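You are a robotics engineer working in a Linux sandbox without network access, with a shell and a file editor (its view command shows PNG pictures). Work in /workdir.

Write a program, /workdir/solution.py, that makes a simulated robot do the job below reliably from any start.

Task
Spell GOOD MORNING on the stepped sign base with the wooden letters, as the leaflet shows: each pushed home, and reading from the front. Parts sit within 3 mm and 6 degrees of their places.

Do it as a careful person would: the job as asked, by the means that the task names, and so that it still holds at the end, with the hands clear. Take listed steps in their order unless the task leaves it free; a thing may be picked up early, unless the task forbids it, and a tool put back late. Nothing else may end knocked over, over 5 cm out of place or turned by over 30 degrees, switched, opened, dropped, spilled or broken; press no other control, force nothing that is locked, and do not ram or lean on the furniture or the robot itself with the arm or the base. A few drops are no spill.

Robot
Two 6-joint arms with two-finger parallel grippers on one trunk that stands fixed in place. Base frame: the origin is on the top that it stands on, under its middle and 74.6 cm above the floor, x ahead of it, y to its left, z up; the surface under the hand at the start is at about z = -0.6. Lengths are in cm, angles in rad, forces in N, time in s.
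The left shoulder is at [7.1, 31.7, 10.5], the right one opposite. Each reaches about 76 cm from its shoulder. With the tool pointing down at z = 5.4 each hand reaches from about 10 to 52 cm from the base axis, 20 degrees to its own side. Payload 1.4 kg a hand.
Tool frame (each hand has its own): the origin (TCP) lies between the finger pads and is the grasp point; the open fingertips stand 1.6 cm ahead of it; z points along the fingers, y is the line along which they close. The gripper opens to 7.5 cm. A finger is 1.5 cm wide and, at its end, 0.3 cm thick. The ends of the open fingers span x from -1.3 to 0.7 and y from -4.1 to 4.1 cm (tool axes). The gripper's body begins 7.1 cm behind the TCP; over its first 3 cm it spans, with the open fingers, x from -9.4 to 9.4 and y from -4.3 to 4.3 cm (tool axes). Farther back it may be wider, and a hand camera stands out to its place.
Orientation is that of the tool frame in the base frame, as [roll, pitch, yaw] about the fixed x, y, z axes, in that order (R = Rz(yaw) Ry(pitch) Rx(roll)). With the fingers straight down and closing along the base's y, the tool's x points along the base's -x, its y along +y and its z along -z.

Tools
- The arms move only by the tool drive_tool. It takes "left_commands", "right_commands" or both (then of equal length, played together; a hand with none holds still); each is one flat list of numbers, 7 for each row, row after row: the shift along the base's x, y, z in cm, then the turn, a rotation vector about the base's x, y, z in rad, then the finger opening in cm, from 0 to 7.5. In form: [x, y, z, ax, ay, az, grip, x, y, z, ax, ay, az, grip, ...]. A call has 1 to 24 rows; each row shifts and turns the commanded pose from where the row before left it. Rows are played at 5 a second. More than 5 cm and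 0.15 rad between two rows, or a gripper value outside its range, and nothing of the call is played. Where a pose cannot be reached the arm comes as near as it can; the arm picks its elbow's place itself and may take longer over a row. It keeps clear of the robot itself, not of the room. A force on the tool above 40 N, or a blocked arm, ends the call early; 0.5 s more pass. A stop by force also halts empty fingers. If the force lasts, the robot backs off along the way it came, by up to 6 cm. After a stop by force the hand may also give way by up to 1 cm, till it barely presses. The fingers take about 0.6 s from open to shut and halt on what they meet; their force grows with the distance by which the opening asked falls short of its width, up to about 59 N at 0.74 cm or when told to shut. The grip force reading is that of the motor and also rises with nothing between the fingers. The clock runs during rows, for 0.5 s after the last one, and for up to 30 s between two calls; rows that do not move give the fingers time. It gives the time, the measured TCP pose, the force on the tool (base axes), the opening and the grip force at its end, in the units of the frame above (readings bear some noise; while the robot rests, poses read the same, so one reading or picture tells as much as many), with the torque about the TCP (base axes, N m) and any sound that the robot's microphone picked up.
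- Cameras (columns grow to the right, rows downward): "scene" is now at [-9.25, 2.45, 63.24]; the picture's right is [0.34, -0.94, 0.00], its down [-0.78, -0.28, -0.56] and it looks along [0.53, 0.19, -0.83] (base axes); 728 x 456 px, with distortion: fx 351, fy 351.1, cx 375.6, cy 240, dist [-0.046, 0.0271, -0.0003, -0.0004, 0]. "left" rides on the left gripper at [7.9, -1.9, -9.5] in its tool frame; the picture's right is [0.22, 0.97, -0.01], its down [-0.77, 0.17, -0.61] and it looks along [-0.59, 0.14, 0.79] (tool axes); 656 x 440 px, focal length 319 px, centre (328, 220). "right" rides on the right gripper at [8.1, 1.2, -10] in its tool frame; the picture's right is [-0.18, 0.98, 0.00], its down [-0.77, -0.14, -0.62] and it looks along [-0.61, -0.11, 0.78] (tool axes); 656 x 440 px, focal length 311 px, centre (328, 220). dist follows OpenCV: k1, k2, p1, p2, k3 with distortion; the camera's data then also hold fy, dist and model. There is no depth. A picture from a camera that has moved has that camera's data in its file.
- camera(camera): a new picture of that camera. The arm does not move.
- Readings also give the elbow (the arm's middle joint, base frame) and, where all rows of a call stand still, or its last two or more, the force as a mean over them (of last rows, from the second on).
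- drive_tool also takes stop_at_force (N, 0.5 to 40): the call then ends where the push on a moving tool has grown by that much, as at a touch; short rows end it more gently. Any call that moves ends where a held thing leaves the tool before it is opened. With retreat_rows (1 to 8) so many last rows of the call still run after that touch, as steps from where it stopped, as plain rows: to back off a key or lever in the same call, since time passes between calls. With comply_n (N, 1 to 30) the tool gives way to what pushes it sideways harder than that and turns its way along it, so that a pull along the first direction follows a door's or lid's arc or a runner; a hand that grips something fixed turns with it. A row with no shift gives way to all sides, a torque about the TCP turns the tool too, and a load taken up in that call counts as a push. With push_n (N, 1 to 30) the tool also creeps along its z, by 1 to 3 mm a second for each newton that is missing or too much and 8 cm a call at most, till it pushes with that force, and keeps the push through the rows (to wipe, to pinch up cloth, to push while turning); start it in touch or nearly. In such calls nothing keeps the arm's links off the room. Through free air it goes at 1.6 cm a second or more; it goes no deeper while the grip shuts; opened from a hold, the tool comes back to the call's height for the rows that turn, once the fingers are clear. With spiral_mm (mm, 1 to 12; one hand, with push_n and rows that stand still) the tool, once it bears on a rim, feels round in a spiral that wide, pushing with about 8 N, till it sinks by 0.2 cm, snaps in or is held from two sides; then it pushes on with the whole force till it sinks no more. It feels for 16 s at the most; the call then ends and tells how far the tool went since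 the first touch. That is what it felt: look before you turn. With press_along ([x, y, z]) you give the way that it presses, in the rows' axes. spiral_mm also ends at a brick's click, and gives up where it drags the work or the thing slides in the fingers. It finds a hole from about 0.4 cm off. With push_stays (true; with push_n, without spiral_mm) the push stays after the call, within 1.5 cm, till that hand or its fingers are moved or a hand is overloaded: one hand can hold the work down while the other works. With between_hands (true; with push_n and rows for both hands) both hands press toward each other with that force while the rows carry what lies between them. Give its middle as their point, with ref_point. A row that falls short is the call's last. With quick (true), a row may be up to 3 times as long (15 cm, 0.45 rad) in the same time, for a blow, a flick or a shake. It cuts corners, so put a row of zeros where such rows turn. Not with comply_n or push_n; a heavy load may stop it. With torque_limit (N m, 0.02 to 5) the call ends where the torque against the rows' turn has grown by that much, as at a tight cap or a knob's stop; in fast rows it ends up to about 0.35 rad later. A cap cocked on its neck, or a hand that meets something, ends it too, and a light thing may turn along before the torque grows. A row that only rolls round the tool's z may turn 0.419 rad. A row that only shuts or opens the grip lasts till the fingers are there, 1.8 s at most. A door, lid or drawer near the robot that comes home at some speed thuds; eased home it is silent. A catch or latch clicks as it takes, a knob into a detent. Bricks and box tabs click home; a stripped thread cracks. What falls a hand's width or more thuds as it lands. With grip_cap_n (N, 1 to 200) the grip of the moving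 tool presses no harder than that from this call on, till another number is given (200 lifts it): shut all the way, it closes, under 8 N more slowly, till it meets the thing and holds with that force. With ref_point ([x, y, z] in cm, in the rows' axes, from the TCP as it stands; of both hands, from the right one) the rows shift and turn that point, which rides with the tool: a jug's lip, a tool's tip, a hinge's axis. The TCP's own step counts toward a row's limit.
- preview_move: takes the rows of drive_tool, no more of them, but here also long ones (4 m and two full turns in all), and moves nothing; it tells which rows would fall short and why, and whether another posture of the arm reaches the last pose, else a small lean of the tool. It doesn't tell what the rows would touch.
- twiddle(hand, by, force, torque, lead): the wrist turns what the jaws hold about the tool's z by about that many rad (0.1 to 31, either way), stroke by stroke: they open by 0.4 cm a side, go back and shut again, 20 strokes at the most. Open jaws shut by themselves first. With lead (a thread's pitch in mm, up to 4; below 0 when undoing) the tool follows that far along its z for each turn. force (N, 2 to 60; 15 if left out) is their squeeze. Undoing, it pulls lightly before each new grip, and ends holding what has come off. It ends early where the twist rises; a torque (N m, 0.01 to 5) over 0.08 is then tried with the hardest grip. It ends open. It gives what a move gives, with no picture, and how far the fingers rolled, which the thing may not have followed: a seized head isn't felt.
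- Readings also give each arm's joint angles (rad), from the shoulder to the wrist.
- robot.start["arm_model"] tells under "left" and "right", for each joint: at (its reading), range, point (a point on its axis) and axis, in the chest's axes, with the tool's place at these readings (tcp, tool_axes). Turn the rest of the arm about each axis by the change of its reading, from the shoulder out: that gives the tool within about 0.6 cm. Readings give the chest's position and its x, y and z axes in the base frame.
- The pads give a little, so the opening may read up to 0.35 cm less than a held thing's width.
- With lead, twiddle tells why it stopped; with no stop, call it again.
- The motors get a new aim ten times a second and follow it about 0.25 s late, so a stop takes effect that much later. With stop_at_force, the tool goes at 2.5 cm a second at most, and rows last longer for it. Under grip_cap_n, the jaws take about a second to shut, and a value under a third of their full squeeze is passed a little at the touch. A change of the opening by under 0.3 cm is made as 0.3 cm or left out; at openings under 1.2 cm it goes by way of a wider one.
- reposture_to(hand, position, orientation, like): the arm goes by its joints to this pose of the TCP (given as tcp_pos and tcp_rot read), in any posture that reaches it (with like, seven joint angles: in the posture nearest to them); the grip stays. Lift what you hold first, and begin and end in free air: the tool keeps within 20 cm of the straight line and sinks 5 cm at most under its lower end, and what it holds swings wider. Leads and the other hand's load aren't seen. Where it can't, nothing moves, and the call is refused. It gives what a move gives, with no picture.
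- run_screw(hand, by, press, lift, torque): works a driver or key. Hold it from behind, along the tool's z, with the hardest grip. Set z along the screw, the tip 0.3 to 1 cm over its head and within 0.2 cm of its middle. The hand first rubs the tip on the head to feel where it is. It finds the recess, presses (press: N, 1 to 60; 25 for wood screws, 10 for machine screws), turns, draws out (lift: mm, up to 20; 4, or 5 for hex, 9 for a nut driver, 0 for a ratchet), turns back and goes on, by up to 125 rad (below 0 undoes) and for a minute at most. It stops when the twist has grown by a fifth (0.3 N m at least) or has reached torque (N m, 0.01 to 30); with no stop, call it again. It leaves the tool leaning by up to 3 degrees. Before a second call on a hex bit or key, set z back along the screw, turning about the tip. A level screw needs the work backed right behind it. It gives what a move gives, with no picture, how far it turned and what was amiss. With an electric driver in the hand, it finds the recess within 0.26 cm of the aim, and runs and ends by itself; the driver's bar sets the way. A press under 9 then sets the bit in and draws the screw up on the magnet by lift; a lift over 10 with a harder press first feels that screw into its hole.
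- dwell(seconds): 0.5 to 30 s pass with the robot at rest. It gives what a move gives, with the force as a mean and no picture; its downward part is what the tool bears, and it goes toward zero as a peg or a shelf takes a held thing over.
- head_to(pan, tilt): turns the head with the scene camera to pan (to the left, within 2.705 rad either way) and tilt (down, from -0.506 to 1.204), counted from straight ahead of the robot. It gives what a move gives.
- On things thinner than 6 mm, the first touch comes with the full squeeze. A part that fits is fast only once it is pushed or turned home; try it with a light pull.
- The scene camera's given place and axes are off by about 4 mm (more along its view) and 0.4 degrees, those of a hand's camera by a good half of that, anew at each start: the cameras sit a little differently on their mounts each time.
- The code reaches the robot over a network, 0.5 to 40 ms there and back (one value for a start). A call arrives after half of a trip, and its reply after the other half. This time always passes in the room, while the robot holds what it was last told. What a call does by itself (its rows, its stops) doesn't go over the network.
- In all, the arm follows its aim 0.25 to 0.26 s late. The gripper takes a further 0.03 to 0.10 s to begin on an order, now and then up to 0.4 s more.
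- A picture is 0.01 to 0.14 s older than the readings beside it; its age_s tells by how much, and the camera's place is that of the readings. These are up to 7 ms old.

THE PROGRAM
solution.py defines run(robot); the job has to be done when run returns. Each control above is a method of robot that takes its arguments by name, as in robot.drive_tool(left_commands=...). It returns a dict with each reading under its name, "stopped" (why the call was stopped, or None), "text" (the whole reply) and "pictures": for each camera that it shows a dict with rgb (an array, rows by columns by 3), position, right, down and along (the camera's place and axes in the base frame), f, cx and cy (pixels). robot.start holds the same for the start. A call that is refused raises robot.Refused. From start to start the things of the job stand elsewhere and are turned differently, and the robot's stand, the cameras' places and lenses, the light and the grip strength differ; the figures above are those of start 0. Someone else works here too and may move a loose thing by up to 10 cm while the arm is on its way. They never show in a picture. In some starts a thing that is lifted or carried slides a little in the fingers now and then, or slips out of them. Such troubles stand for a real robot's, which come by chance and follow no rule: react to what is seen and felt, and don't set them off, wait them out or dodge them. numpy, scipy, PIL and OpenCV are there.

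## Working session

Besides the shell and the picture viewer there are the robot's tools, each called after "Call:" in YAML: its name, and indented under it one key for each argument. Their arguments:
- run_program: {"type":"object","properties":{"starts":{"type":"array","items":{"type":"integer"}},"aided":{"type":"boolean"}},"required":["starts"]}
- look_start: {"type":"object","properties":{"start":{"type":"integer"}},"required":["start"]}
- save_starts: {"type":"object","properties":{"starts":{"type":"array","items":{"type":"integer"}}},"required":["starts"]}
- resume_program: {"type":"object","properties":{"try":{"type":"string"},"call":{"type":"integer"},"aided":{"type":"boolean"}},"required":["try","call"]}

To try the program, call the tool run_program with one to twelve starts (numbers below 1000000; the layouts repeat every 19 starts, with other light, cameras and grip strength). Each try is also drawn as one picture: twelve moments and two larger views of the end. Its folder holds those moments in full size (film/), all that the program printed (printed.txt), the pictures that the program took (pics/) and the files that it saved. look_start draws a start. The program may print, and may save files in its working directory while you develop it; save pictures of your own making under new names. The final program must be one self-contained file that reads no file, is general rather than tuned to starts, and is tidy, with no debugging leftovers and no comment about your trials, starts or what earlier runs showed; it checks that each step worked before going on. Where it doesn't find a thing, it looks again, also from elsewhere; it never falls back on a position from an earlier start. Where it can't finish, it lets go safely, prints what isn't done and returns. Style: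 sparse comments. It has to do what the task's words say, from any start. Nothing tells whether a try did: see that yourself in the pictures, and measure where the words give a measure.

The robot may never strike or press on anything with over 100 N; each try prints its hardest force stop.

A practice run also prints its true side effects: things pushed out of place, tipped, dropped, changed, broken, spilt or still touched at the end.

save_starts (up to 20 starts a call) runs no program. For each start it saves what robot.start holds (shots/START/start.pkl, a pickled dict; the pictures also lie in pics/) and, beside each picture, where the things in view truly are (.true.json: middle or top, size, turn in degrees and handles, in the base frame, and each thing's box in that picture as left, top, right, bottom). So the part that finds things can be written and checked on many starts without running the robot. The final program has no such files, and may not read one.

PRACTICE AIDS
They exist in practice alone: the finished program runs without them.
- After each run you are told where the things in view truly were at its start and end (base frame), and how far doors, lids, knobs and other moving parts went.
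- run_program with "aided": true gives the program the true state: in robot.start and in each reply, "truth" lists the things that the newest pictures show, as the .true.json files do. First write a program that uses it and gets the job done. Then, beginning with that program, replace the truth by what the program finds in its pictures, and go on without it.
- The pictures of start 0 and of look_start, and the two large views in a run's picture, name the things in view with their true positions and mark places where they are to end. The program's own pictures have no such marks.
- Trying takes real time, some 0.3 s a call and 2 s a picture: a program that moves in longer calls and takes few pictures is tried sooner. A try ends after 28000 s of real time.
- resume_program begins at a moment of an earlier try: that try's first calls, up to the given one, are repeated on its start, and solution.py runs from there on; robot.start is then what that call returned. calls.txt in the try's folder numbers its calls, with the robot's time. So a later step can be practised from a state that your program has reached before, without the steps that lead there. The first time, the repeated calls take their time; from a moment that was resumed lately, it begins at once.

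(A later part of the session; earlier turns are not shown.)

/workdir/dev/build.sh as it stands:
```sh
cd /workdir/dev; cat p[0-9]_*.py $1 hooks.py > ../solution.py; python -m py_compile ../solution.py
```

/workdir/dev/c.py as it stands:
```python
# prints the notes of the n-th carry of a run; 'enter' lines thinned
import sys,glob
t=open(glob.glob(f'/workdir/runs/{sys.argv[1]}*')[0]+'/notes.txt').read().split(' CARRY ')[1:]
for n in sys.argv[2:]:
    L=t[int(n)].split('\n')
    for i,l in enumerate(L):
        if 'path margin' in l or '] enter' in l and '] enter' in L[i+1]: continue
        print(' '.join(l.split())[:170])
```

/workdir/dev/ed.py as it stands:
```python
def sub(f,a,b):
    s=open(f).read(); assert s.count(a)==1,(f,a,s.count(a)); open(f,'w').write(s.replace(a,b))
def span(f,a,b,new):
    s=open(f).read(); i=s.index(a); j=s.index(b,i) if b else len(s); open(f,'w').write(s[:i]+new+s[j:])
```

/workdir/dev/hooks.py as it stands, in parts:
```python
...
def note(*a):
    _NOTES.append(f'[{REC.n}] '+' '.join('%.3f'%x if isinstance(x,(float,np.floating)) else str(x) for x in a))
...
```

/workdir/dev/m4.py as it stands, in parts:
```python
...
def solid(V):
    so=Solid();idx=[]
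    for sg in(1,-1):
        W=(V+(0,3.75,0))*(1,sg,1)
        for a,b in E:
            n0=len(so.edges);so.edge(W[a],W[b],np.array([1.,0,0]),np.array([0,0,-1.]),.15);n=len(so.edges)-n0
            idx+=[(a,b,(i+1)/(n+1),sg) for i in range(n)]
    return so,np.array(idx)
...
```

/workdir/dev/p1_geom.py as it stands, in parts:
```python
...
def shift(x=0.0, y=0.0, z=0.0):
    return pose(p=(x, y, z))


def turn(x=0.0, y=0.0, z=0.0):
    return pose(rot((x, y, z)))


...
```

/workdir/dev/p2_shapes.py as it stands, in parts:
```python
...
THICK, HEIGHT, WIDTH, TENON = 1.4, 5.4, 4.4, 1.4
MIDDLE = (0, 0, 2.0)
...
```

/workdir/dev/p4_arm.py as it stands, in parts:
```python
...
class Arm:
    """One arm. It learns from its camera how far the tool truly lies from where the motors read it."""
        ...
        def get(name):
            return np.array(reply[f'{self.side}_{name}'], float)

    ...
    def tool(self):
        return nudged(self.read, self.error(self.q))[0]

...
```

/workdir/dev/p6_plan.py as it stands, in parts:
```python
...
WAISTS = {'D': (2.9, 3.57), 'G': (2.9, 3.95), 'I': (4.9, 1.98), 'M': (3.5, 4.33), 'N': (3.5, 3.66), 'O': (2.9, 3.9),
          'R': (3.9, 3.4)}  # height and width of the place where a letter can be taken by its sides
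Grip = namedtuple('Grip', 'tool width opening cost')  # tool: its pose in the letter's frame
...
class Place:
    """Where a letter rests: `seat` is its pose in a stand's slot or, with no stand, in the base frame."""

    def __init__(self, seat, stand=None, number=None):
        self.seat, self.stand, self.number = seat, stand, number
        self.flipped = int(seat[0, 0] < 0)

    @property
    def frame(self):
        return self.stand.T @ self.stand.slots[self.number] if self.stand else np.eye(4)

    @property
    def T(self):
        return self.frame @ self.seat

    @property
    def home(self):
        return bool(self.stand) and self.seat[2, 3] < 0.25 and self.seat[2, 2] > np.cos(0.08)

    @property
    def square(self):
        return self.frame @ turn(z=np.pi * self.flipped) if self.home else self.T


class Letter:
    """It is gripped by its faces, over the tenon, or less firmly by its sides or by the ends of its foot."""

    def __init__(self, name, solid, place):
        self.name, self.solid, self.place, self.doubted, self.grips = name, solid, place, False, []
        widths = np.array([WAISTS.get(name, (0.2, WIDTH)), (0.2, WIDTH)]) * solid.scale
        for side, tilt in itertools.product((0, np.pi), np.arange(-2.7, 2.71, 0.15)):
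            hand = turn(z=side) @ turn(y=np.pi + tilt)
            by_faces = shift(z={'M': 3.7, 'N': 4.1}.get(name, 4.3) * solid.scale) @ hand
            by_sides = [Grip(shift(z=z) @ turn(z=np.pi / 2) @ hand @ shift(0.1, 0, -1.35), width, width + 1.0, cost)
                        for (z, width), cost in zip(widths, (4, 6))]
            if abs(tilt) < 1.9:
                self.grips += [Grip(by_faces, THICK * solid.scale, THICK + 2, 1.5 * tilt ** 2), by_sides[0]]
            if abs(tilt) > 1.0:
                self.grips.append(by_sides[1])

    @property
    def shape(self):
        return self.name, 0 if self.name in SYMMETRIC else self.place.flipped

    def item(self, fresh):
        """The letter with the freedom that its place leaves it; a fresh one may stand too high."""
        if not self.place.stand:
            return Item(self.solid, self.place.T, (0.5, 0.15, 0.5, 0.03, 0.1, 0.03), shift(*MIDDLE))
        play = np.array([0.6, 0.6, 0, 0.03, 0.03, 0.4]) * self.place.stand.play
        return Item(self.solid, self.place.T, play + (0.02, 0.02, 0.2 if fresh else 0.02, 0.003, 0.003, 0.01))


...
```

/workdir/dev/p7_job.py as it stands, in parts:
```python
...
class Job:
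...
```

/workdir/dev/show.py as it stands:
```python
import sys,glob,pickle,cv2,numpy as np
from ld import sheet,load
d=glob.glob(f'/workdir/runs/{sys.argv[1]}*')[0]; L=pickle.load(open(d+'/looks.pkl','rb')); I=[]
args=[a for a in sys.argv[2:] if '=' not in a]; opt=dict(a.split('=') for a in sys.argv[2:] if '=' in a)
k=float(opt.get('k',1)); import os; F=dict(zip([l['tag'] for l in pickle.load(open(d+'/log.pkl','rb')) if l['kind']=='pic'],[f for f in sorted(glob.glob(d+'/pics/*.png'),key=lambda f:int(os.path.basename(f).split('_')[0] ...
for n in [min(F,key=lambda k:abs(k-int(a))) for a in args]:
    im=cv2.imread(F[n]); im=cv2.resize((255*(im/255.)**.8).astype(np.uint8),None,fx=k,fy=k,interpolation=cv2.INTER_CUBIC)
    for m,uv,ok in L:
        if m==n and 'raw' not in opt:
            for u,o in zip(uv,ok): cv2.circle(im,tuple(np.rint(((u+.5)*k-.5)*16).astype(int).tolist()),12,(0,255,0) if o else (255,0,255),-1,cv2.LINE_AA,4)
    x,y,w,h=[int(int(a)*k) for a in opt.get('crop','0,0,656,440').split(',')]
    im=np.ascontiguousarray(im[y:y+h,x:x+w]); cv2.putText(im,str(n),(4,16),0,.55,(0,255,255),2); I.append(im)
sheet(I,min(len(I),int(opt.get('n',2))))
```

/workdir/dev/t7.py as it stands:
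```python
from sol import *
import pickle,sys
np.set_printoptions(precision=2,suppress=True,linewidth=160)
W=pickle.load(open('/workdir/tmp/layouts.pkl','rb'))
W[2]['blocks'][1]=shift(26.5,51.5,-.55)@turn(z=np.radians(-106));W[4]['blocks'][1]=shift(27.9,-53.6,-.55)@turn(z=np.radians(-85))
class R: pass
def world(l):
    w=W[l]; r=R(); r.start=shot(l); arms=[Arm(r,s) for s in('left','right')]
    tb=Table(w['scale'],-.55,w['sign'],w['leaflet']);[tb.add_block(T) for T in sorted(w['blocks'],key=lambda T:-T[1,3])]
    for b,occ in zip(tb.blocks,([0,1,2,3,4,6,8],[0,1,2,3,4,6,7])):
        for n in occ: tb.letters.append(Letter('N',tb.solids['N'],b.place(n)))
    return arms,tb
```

```bash
cd /workdir/dev && python3 - <<'E'
from ed import *
span('p6_plan.py','class Letter:','    @property\n    def shape','''def grips_for(name, scale):
    """A letter is best gripped by its faces. One that has fallen is taken with the fingertips across its outline."""
    def hands(least, most):
        return [(turn(z=side) @ turn(y=np.pi + tilt), tilt)
                for side in (0, np.pi) for tilt in np.arange(-2.7, 2.71, 0.15) if least <= abs(tilt) < most]

    grips = [Grip(shift(z={'M': 3.7, 'N': 4.1}.get(name, 4.3) * scale) @ hand, THICK * scale, THICK + 2, 1.5 * tilt ** 2)
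             for hand, tilt in hands(0, 1.9)]
    waist, girth = WAISTS.get(name, (0.2, WIDTH))
    across = [((0, 0, waist), turn(z=np.pi / 2), girth, hands(0, 1.9), 4),
              ((0, 0, 0.2), turn(z=np.pi / 2), WIDTH, hands(1.0, 2.8), 7)]
    across += [((1.1 * (name in 'MN'), 0, MIDDLE[2]), turn(x=side * np.pi / 2), HEIGHT + TENON, hands(0, 0.7), 6)
               for side in (1, -1)]
    for middle, line, width, options, cost in across:
        grips += [Grip(shift(*np.multiply(middle, scale)) @ line @ hand @ shift(0.1, 0, -1.35), width * scale,
                       min(width * scale + 1, 7.5), cost) for hand, _ in options]
    return grips


class Letter:
    def __init__(self, name, solid, place):
        self.name, self.solid, self.place = name, solid, place
        self.grips, self.doubted = grips_for(name, solid.scale), False

''')
E
python3 t16.py 1 | grep -v "c4 .*c4"; python3 t16.py 2 | grep "inf"; python3 t16.py 3 | grep inf
```

```text
1 O 2 [28.63 45.93  2.01] room 0.5 cost 34 t 5 ['l c6 90 [22. 18.]', 'l c4 60 L7', 'l c0 17 S2']
3 O 5 [ 30.38 -25.32   0.12] room 1.0 cost 18 t 5 ['r c4 60 R8', 'r c0 9 S5']
5 N 7 [25.68 26.46  2.09] room 1.1 cost 18 t 4 ['l c4 60 L3', 'l c0 0 S7']
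6 O 1 [27.49 34.65  2.06] room 1.1 cost 34 t 4 ['l c6 90 [16. 52.]', 'l c4 52 L5', 'l c0 17 S1']
7 M 4 [ 30.   -14.83   2.1 ] room 1.1 cost 32 t 6 ['r c6 90 [20. 12.]', 'l c4 60 S4']
10 G 0 [35.59 -7.24  0.14] room 0.9 cost 29 t 6 ['r c6 90 [21. 11.]', 'l c4 69 S0']
12 N 7 [ 32.2  -18.54   0.13] room 0.6 cost inf t 5 []
16 I 8 [33.29 40.05  0.15] room 0.8 cost 32 t 5 ['l c7 60 [13. 49.]', 'l c4 69 S8']
17 M 4 [35.57 42.93  2.05] room 0.5 cost inf t 6 []
18 O 1 [21.3 40.6  0.1] room 3.6 cost 17 t 5 ['l c4 69 S3', 'l c0 9 S1']
17
5 M 4 [ 32.48 -28.49   2.09] room 0.3 cost inf t 5 []
9 G 0 [ 30.15 -59.06   2.09] room 0.6 cost inf t 5 []
13 N 9 [ 35.68 -51.88   2.1 ] room 0.9 cost inf t 6 []
6 O 5 [ 37.68 -20.92   0.13] room 0.5 cost inf t 4 []
15 N 7 [32.87 39.33  0.13] room 0.3 cost inf t 5 []
```

```bash
cd /workdir/dev && cat > e_drop.py <<'E'
# dev test: opens the fingers for a moment in some carries, to exercise the recovery
_drop=dict(rng=None,left=None,count=0)
_carry=Job.carry
def _c(self,letter,arm,grip,place):
    if _drop['rng'] is None: _drop['rng']=np.random.default_rng(int(self.robot.start['pictures']['scene']['rgb'].sum())%9973)
    r=_drop['rng']; _drop['left']=None
    if grip.width<1.6 and not hasattr(letter,'dropped') and r.random()<0.45 and _drop['count']<4: _drop['left']=int(r.integers(3,34)); _drop['count']+=1
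    return _carry(self,letter,arm,grip,place)
Job.carry=_c
_play=Arm.play
def _p(self,poses):
    if self.letter and _drop['left'] is not None:
        k=_drop['left']
        if k>=len(poses) and len(poses)>3: _drop['left']-=len(poses)
        else:
            _drop['left']=None
            if len(poses)>3:
                L=self.letter
                if k: _play(self,poses[:k])
                note('DROP',L.name,'from',self.tool[:3,3]); self.grip=2.4; _play(self,[self.command]*2); self.grip=0; poses=[self.command]*2+list(poses[k:])
    return _play(self,poses)
Arm.play=_p
E
sh build.sh e_drop.py
```

```text
(no output)
```

Call:
run_program:
  starts: [20,22,24]

```text
start 20: the program ran to its end; ended at 455 s after 101 calls; force stops 0; side effects: greeting g13 is still touched; picture: runs/015_start20/film.png
truly, at the start (base frame, cm): wooden n letter middle [20.8, 46.5, 3.4], turned -100.0 degrees; wooden o letter middle [38.4, 55.0, 3.4], turned -103.0 degrees; wooden r letter middle [44.3, -17.8, 3.4], turned 105.0 degrees; wooden g letter middle [36.5, -20.1, 3.4], turned 105.0 degrees; wooden m letter middle [28.7, -22.3, 3.4], turned 100.0 degrees; wooden i letter middle [45.8, -23.1, 3.4], turned 113.0 degrees; wooden o letter middle [22.4, 57.4, 3.4], turned -97.0 degrees; wooden d letter middle [36.8, 44.1, 3.4], turned 83.0 degrees; wooden o letter middle [27.2, -17.0, 3.4], turned 106.0 degrees; wooden n letter middle [30.4, 56.2, 3.4], turned 87.0 degrees; wooden g letter middle [42.7, -12.5, 3.4], turned 113.0 degrees; letter block middle [36.5, -20.1, 0.5], turned -74.0 degrees; wooden v letter middle [35.0, -14.8, 3.4], turned -74.0 degrees; wooden e letter middle [29.6, 50.8, 3.4], turned -99.0 degrees; letter block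 middle [29.6, 50.8, 0.5], turned -99.0 degrees; wooden a letter middle [37.6, 49.6, 3.4], turned -99.0 degrees
truly, at the end (base frame, cm): wooden n letter middle [20.8, 46.5, 3.4], turned -100.0 degrees; wooden r letter middle [44.3, -17.8, 3.4], turned 105.0 degrees; wooden g letter middle [36.5, -20.1, 3.4], turned 105.0 degrees; wooden m letter middle [28.7, -22.3, 3.4], turned 100.0 degrees; wooden i letter middle [45.8, -23.1, 3.4], turned 113.0 degrees; wooden d letter middle [36.8, 44.1, 3.4], turned 83.0 degrees; wooden o letter middle [27.2, -17.0, 3.4], turned 106.0 degrees; wooden g letter middle [41.4, 25.0, 16.5], turned -93.0 degrees; stepped sign base middle [38.2, 17.9, 2.9], turned -92.0 degrees; leaflet middle [58.5, 19.1, 12.8], turned -101.0 degrees; wooden e letter middle [29.6, 50.8, 3.4], turned -99.0 degrees; letter block middle [29.6, 50.8, 0.5], turned -99.0 degrees; wooden v letter middle [35.0, -14.8, 3.4], turned -74.0 degrees
the G has slipped out of the fingers
a stand does not seem to be where it was
a stand does not seem to be where it was
a stand does not seem to be where it was
a stand does not seem to be where it was
a stand does not seem to be where it was
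a stand does not seem to be where it was
a stand does not seem to be where it was
a stand does not seem to be where it was
a stand does not seem to be where it was
Not done: the sign lacks the G in slot 1, the O in slot 2, the O in slot 3, the D in slot 4, the M in slot 5, the O in slot 6, the R in slot 7, the N in slot 8, the I in slot 9, the N in slot 10, the G in slot 11

start 22: the program ran to its end; ended at 969 s after 487 calls; force stops 0; side effects: none; picture: runs/015_start22/film.png
truly, at the start (base frame, cm): wooden n letter middle [32.2, -41.3, 3.0], turned 105.0 degrees; wooden o letter middle [30.2, 9.7, 3.0], turned 103.0 degrees; wooden r letter middle [46.2, 12.8, 3.0], turned 94.0 degrees; wooden g letter middle [16.1, -43.9, 3.0], turned -82.0 degrees; wooden m letter middle [33.1, -46.8, 3.0], turned -82.0 degrees; wooden i letter middle [28.1, 20.6, 3.0], turned 102.0 degrees; wooden o letter middle [44.1, 23.7, 3.0], turned -78.0 degrees; wooden d letter middle [25.0, -48.1, 3.0], turned 93.0 degrees; wooden o letter middle [36.1, 22.1, 3.0], turned -85.0 degrees; wooden n letter middle [33.9, -52.3, 3.0], turned 105.0 degrees; wooden g letter middle [17.0, -49.4, 3.0], turned -81.0 degrees; wooden v letter middle [24.1, -42.6, 3.0], turned -81.0 degrees; letter block middle [25.0, -48.1, 0.1], turned -81.0 degrees; wooden a letter middle [45.1, 18.2, 3.0], turned -79.0 degrees; wooden e letter middle [37.1, 16.7, 3.0], turned -79.0 degrees; letter block middle [37.1, 16.7, 0.1], turned -79.0 degrees
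truly, at the end (base frame, cm): wooden n letter middle [35.2, -25.1, 3.6], turned -90.0 degrees; wooden o letter middle [40.3, -12.6, 7.8], turned 90.0 degrees; wooden r letter middle [35.1, -10.2, 3.6], turned -90.0 degrees; wooden g letter middle [35.3, -30.1, 3.6], turned -90.0 degrees; wooden m letter middle [34.9, -0.2, 3.6], turned 91.0 degrees; wooden i letter middle [35.1, -20.2, 3.6], turned -90.0 degrees; wooden o letter middle [40.3, -17.6, 7.8], turned 92.0 degrees; wooden d letter middle [40.3, -22.6, 7.8], turned -89.0 degrees; wooden o letter middle [35.0, -5.2, 3.6], turned -89.0 degrees; wooden n letter middle [35.1, -15.2, 3.6], turned -90.0 degrees; wooden g letter middle [40.2, -7.6, 7.8], turned -89.0 degrees; letter block middle [25.0, -48.1, 0.1], turned -81.0 degrees; wooden v letter middle [24.1, -42.6, 3.0], turned -81.0 degrees
the O has slipped out of the fingers
the I has slipped out of the fingers
the N has slipped out of the fingers
a letter is not where it was seen
the N has slipped out of the fingers
a letter is not where it was seen
the I does not sit in its slot

start 24: the program ran to its end; ended at 845 s after 365 calls; force stops 0; side effects: none; picture: runs/015_start24/film.png
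truly, at the start (base frame, cm): wooden n letter middle [25.3, 40.5, 3.0], turned 89.0 degrees; wooden o letter middle [41.9, 28.8, 3.0], turned -91.0 degrees; wooden r letter middle [43.9, -28.6, 3.0], turned -77.0 degrees; wooden g letter middle [26.3, -26.3, 3.0], turned -85.0 degrees; wooden m letter middle [27.5, -31.9, 3.0], turned -79.0 degrees; wooden i letter middle [35.7, -30.3, 3.0], turned -78.0 degrees; wooden o letter middle [42.8, -23.0, 3.0], turned 102.0 degrees; wooden d letter middle [45.1, -34.2, 3.0], turned -78.0 degrees; wooden o letter middle [33.7, 40.4, 3.0], turned 95.0 degrees; wooden n letter middle [25.1, 29.1, 3.0], turned -92.0 degrees; wooden g letter middle [42.1, 40.3, 3.0], turned 86.0 degrees; wooden a letter middle [42.0, 34.5, 3.0], turned -91.0 degrees; wooden v letter middle [34.6, -24.6, 3.0], turned -78.0 degrees; wooden e letter middle [33.6, 34.7, 3.0], turned -91.0 degrees; letter block middle [35.7, -30.3, 0.1], turned -78.0 degrees; letter block middle [33.6, 34.7, 0.1], turned -91.0 degrees
truly, at the end (base frame, cm): wooden n letter middle [32.6, -6.3, 3.6], turned -93.0 degrees; wooden o letter middle [33.9, 14.2, 3.6], turned -93.0 degrees; wooden r letter middle [33.5, 9.1, 3.6], turned -92.0 degrees; wooden g letter middle [32.3, -11.5, 3.6], turned -94.0 degrees; wooden m letter middle [34.2, 19.3, 3.6], turned -93.0 degrees; wooden i letter middle [33.0, -1.1, 3.6], turned 86.0 degrees; wooden o letter middle [38.4, 1.0, 8.0], turned -94.0 degrees; wooden d letter middle [38.1, -4.0, 8.0], turned -93.0 degrees; wooden o letter middle [28.6, 24.2, 1.1], turned -1.0 degrees; wooden n letter middle [33.2, 3.9, 3.6], turned -94.0 degrees; wooden g letter middle [36.9, 25.0, 1.1], turned -180.0 degrees; wooden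 a letter middle [42.0, 34.5, 3.0], turned -91.0 degrees; wooden e letter middle [33.6, 34.7, 3.0], turned -91.0 degrees; letter block middle [33.6, 34.7, 0.1], turned -91.0 degrees; stepped sign base middle [35.8, 3.8, 2.5], turned -94.0 degrees; leaflet middle [57.9, 2.6, 12.3], turned -81.0 degrees
the G has slipped out of the fingers
the O has slipped out of the fingers
the O has slipped out of the fingers
the fingers did not get hold of the O
Not done: the sign lacks the G in slot 1, the O in slot 2
```

```bash
cd /workdir && for s in 20 22 24; do echo == $s; grep -E "DROP|LOOSE|spot|TROUBLE|w [2-7]\.|doubted" runs/015_start$s/notes.txt | tr -s ' ' | cut -c1-170 | head -32; done; python3 dev/c.py 015_start20 1 2 3 | head -50
```

```text
== 20
[14] doubted E 0.288 199
[28] DROP G from [40.412 -4.507 18.58 ]
[30] TROUBLE the G has slipped out of the fingers
[38] spot [34.411 -5.023 1.371] [array([35.704, -4.978, 1.371])]
[38] LOOSE G 0.905 middle [35.45 -5.139 0.314] normal [ 0.033 -0.042 -0.999] up [-0.9 -0.435 -0.011]
[38] CARRY G left w 3.7 axis [ 0. 0.932 -0.362] from None to (0, 0, 0)
[53] TROUBLE a stand does not seem to be where it was
[56] CARRY G left w 3.7 axis [ 0. 0.932 -0.362] from None to (0, 0, 0)
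[59] TROUBLE a stand does not seem to be where it was
[62] CARRY G left w 3.7 axis [ 0. 0.932 -0.362] from None to (0, 0, 0)
[65] TROUBLE a stand does not seem to be where it was
[68] CARRY G left w 3.7 axis [ 0. 0.932 -0.362] from None to (0, 0, 0)
[71] TROUBLE a stand does not seem to be where it was
[74] CARRY G left w 3.7 axis [ 0. 0.932 -0.362] from None to (0, 0, 0)
[77] TROUBLE a stand does not seem to be where it was
[80] CARRY G left w 3.7 axis [ 0. 0.932 -0.362] from None to (0, 0, 0)
[83] TROUBLE a stand does not seem to be where it was
[86] CARRY G left w 3.7 axis [ 0. 0.932 -0.362] from None to (0, 0, 0)
[89] TROUBLE a stand does not seem to be where it was
[92] CARRY G left w 3.7 axis [ 0. 0.932 -0.362] from None to (0, 0, 0)
[95] TROUBLE a stand does not seem to be where it was
[98] CARRY G left w 3.7 axis [ 0. 0.932 -0.362] from None to (0, 0, 0)
[101] TROUBLE a stand does not seem to be where it was
== 22
[52] DROP O from [44.703 20.973 18.485]
[54] TROUBLE the O has slipped out of the fingers
[62] spot [35.553 27.565 1.456] [array([35.842, 27.641, 1.456])]
[62] LOOSE O 0.874 middle [36.122 27.942 0.126] normal [ 0.023 0.09 -0.996] up [0.871 0.488 0.064]
[85] CARRY O left w 3.7 axis [ 0. 0.867 -0.498] from None to (1, 8, 0)
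[283] DROP I from [38.631 -1.424 20.193]
[285] TROUBLE the I has slipped out of the fingers
[293] spot [38.587 4.992 1.456] [array([36.792, 4.864, 1.456])]
[293] LOOSE I 0.773 middle [36.467 5.057 2.577] normal [-0.46 -0.881 -0.109] up [-0.377 0.304 -0.875]
[303] DROP N from [ 32.766 -41.787 13.71 ]
[305] TROUBLE the N has slipped out of the fingers
[315] spot [38.583 4.985 1.456] [array([36.823, 4.848, 1.456])]
[315] LOOSE I 0.728 middle [37.205 4.574 2.225] normal [0.452 0.891 0.049] up [ 0.335 -0.119 -0.935]
[315] CARRY I left w 4.2 axis [-0. -0.778 0.628] from None to None
[318] TROUBLE a letter is not where it was seen
[327] spot [38.594 4.986 1.456] [array([36.823, 4.888, 1.456])]
[327] LOOSE I 0.733 middle [37.154 4.674 1.91 ] normal [0.449 0.891 0.059] up [ 0.349 -0.114 -0.93 ]
[338] DROP N from [ 32.812 -41.618 17.968]
[340] TROUBLE the N has slipped out of the fingers
[351] spot [38.594 4.986 1.456] [array([36.848, 4.882, 1.456])]
[351] LOOSE I 0.785 middle [37.219 4.618 2.174] normal [0.453 0.889 0.059] up [ 0.344 -0.113 -0.932]
[351] CARRY I left w 4.2 axis [-0. -0.778 0.628] from None to None
[354] TROUBLE a letter is not where it was seen
[363] spot [38.609 4.997 1.456] [array([36.81 , 4.872, 1.456])]
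[363] LOOSE I 0.860 middle [37.059 4.769 2.685] normal [0.441 0.889 0.119] up [ 0.088 0.089 -0.992]
[363] CARRY I left w 4.2 axis [-0. -0.778 0.628] from None to None
[419] doubted I 0.532 48
[419] TROUBLE the I does not sit in its slot
== 24
[28] DROP G from [39.706 24.524 18.49 ]
[30] TROUBLE the G has slipped out of the fingers
[38] spot [35.238 24.281 1.056] [array([35.08 , 24.043, 1.056]), array([54.032, 15.285, 1.056]), array([53.995, 12.564, 1.056])]
[38] LOOSE G 0.714 middle [35.24 24.074 0.548] normal [-0.007 -1. 0.01 ] up [-0.992 0.005 -0.122]
[48] DROP O from [35.958 31.753 18.638]
[50] TROUBLE the O has slipped out of the fingers
[58] spot [35.241 24.291 1.056] [array([28.073, 27.508, 1.056]), array([35.072, 24.052, 1.056]), array([54.069, 15.264, 1.056]), array([54.017, 12.543, 1.056])]
[58] LOOSE O 0.729 middle [29.029 27.239 3.206] normal [ 0.888 -0.461 0.004] up [-0.458 -0.883 -0.106]
[58] LOOSE G 0.549 middle [35.256 24.074 0.659] normal [-0.002 -1. 0.012] up [-0.992 0.001 -0.129]
[60] spot [30.231 27.914 1.056] [array([34.895, 24.01 , 1.056]), array([58.701, 11.346, 1.056]), array([60.407, 0.33 , 1.056]), array([58.141, 14.002, 1.056])]
[60] LOOSE G 0.596 middle [35.141 24.136 1.227] normal [-0.004 -1. 0.018] up [-0.984 0.001 -0.177]
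[63] spot [35.241 24.291 1.056] [array([35.646, 24.168, 1.056])]
[63] LOOSE G 0.685 middle [35.296 24.172 1.688] normal [-0.012 -0.996 -0.086] up [-0.99 0.024 -0.139]
[79] DROP O from [27.916 25.266 14.042]
[81] TROUBLE the O has slipped out of the fingers
[89] spot [32.968 24.13 1.056] [array([32.784, 24.03 , 1.056]), array([54.649, 15.316, 1.056]), array([54.434, 12.658, 1.056])]
[89] LOOSE O 0.704 middle [31.267 23.842 1.901] normal [-0.834 -0.179 0.522] up [-0.195 -0.789 -0.582]
[91] spot [32.968 24.13 1.056] [array([35.872, 24.031, 1.056]), array([55.033, 15.187, 1.056]), array([54.968, 12.453, 1.056]), array([56.651, 1.288, 1.056])]
[91] LOOSE G 0.768 middle [35.302 24.054 1.472] normal [ 0.013 -1. 0.023] up [-0.988 -0.016 -0.151]
[91] CARRY O left w 6.7 axis [-0.149 -0.989 -0. ] from None to None
[97] doubted O 0.170 182
[99] TROUBLE the fingers did not get hold of the O
[108] spot [29.141 23.939 1.056] [array([37.47 , 24.705, 1.056]), array([29.18 , 23.854, 1.056])]
[108] LOOSE G 0.594 middle [37.158 24.611 1.287] normal [-0.005 1. 0.005] up [-0.992 -0.005 -0.128]
[108] LOOSE O 0.679 middle [28.903 23.835 1.336] normal [-0.003 -0.997 -0.079] up [ 0.994 0.006 -0.111]
[111] spot [37.137 24.688 1.056] [array([37.057, 24.603, 1.056]), array([53.411, 15.255, 1.056]), array([53.483, 12.534, 1.056]), array([55.141, 1.499, 1.056])]
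[111] LOOSE G 0.861 middle [37.307 24.661 1.689] normal [-0.013 1. -0.006] up [-0.991 -0.014 -0.13 ]
[234] doubted G 0.192 115
[362] spot [29.108 23.949 1.056] [array([37.48 , 24.72 , 1.056]), array([29.199, 23.853, 1.056])]
[362] LOOSE G 0.595 middle [37.19 24.641 1.166] normal [-0.006 1. 0.006] up [-0.993 -0.006 -0.121]
[362] LOOSE O 0.717 middle [28.926 23.84 1.222] normal [-0.004 -0.997 -0.072] up [ 0.993 0.004 -0.116]
[365] spot [37.04 24.685 1.056] [array([37.168, 24.461, 1.056]), array([63.904, 6.549, 1.056]), array([53.66 , 13.504, 1.056]), array([53.602, 10.93 , 1.056]), array([64.
G left w 3.7 axis [ 0. 0.932 -0.362] from None to (0, 0, 0)
[43] look l m 0.80 n 979 surprise [-0.759 0.435 0.447 0.006 -0.004 0.002]
[43] fresh 0.779 146 [37.143 -4.301 0.178 -0.957 -1.528 1.54 ]
[45] look l m 0.80 n 849 surprise [-0.099 0.001 -0.145 0.001 0.004 0.003]
[45] fresh 0.794 163 [37.118 -4.282 0.265 -0.962 -1.536 1.537]
[47] look l m 0.82 n 758 surprise [-0.023 -0.046 -0.023 0. 0. -0.001]
[47] fresh 0.855 152 [37.116 -4.258 0.301 -0.965 -1.546 1.529]
[47] pick off [ 0.059 -0.01 -0.327 -0.008 -0.015 -0.003]
[48] closed 3.500
[49] look l m 0.83 n 696 surprise [ 0.001 -0.012 0.004 -0.001 -0.001 0. ] held 0.82 153 [ 0.038 -0.011 -0.031 -0.002 0.007 -0.002]
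[49] hold [ 0.038 0.239 -0.077 -0.013 0.007 -0.002]
[53] look l m 0.00 n 0 surprise [-0. 0. -0. 0. -0. 0.] held 0.27 153 [-0. -0. 0. 0. 0. -0.]
[53] TROUBLE a stand does not seem to be where it was
[56] scene [0.85]
[56] scene [0.7]
[56] scene [0.68]
[56] scale 0.948 height -0.629 [array([37.603, 17.52 , -1.596]), array([ 36.773, -20.446, -1.278]), array([28.913, 50.088, -1.707])]
[56] choose D [4.871]
[56] choose G [ 9.969 8.026 5.004 18.468]
[56] choose I [7.235]
[56] choose M [8.397]
[56] choose N [ 4.8 5.923 4.87 10.258]
[56] choose O [5.688 4.854 4.682 5.581 4.78 4.642 5.536 4.791 4.479]
[56] choose R [9.817]
[56]
G left w 3.7 axis [ 0. 0.932 -0.362] from None to (0, 0, 0)
[59] look l m 0.00 n 0 surprise [ 0. -0. 0. -0. -0. 0.] held 0.20 148 [-0. -0. 0. 0. 0. -0.]
[59] TROUBLE a stand does not seem to be where it was
[62] scene [0.85]
[62] scene [0.7]
[62] scene [0.68]
[62] scale 0.948 height -0.629 [array([37.603, 17.52 , -1.596]), array([ 36.773, -20.446, -1.278]), array([28.913, 50.088, -1.707])]
[62] choose D [4.871]
[62] choose G [ 9.969 8.026 5.004 18.468]
[62] choose I [7.235]
[62] choose M [8.397]
[62] choose N [ 4.8 5.923 4.87 10.258]
[62] choose O [5.688 4.854 4.682 5.581 4.78 4.642 5.536 4.791 4.479]
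[62] choose R [9.817]
[62]
G left w 3.7 axis [ 0. 0.932 -0.362] from None to (0, 0, 0)
[65] look l m 0.00 n 0 surprise [ 0. 0. -0. 0. -0. -0.] held 0.21 148 [-0. -0. 0. 0. 0. -0.]
[65] TROUBLE a stand does not seem to be where it was
[68] scene [0.84]
[68] scene [0.7]
[68] scene [0.69]
[68] scale 0.948 height -0.629 [array([37.603, 17.52 , -1.596]), array([ 36.773, -20.446, -1.278]), array([28.913, 50.088, -1.707])]
[68] choose D [4.871]
[68] choose G [ 9.969 8.026 5.004 18.468]
[68] choose I [7.235]
```

```bash
cd /workdir/dev && python3 show.py 015_start24 38 58 89 111 && cp ../tmp/a.png ../tmp/b.png && python3 show.py 015_start22 293 315 318 363
```

```text
(no output)
```

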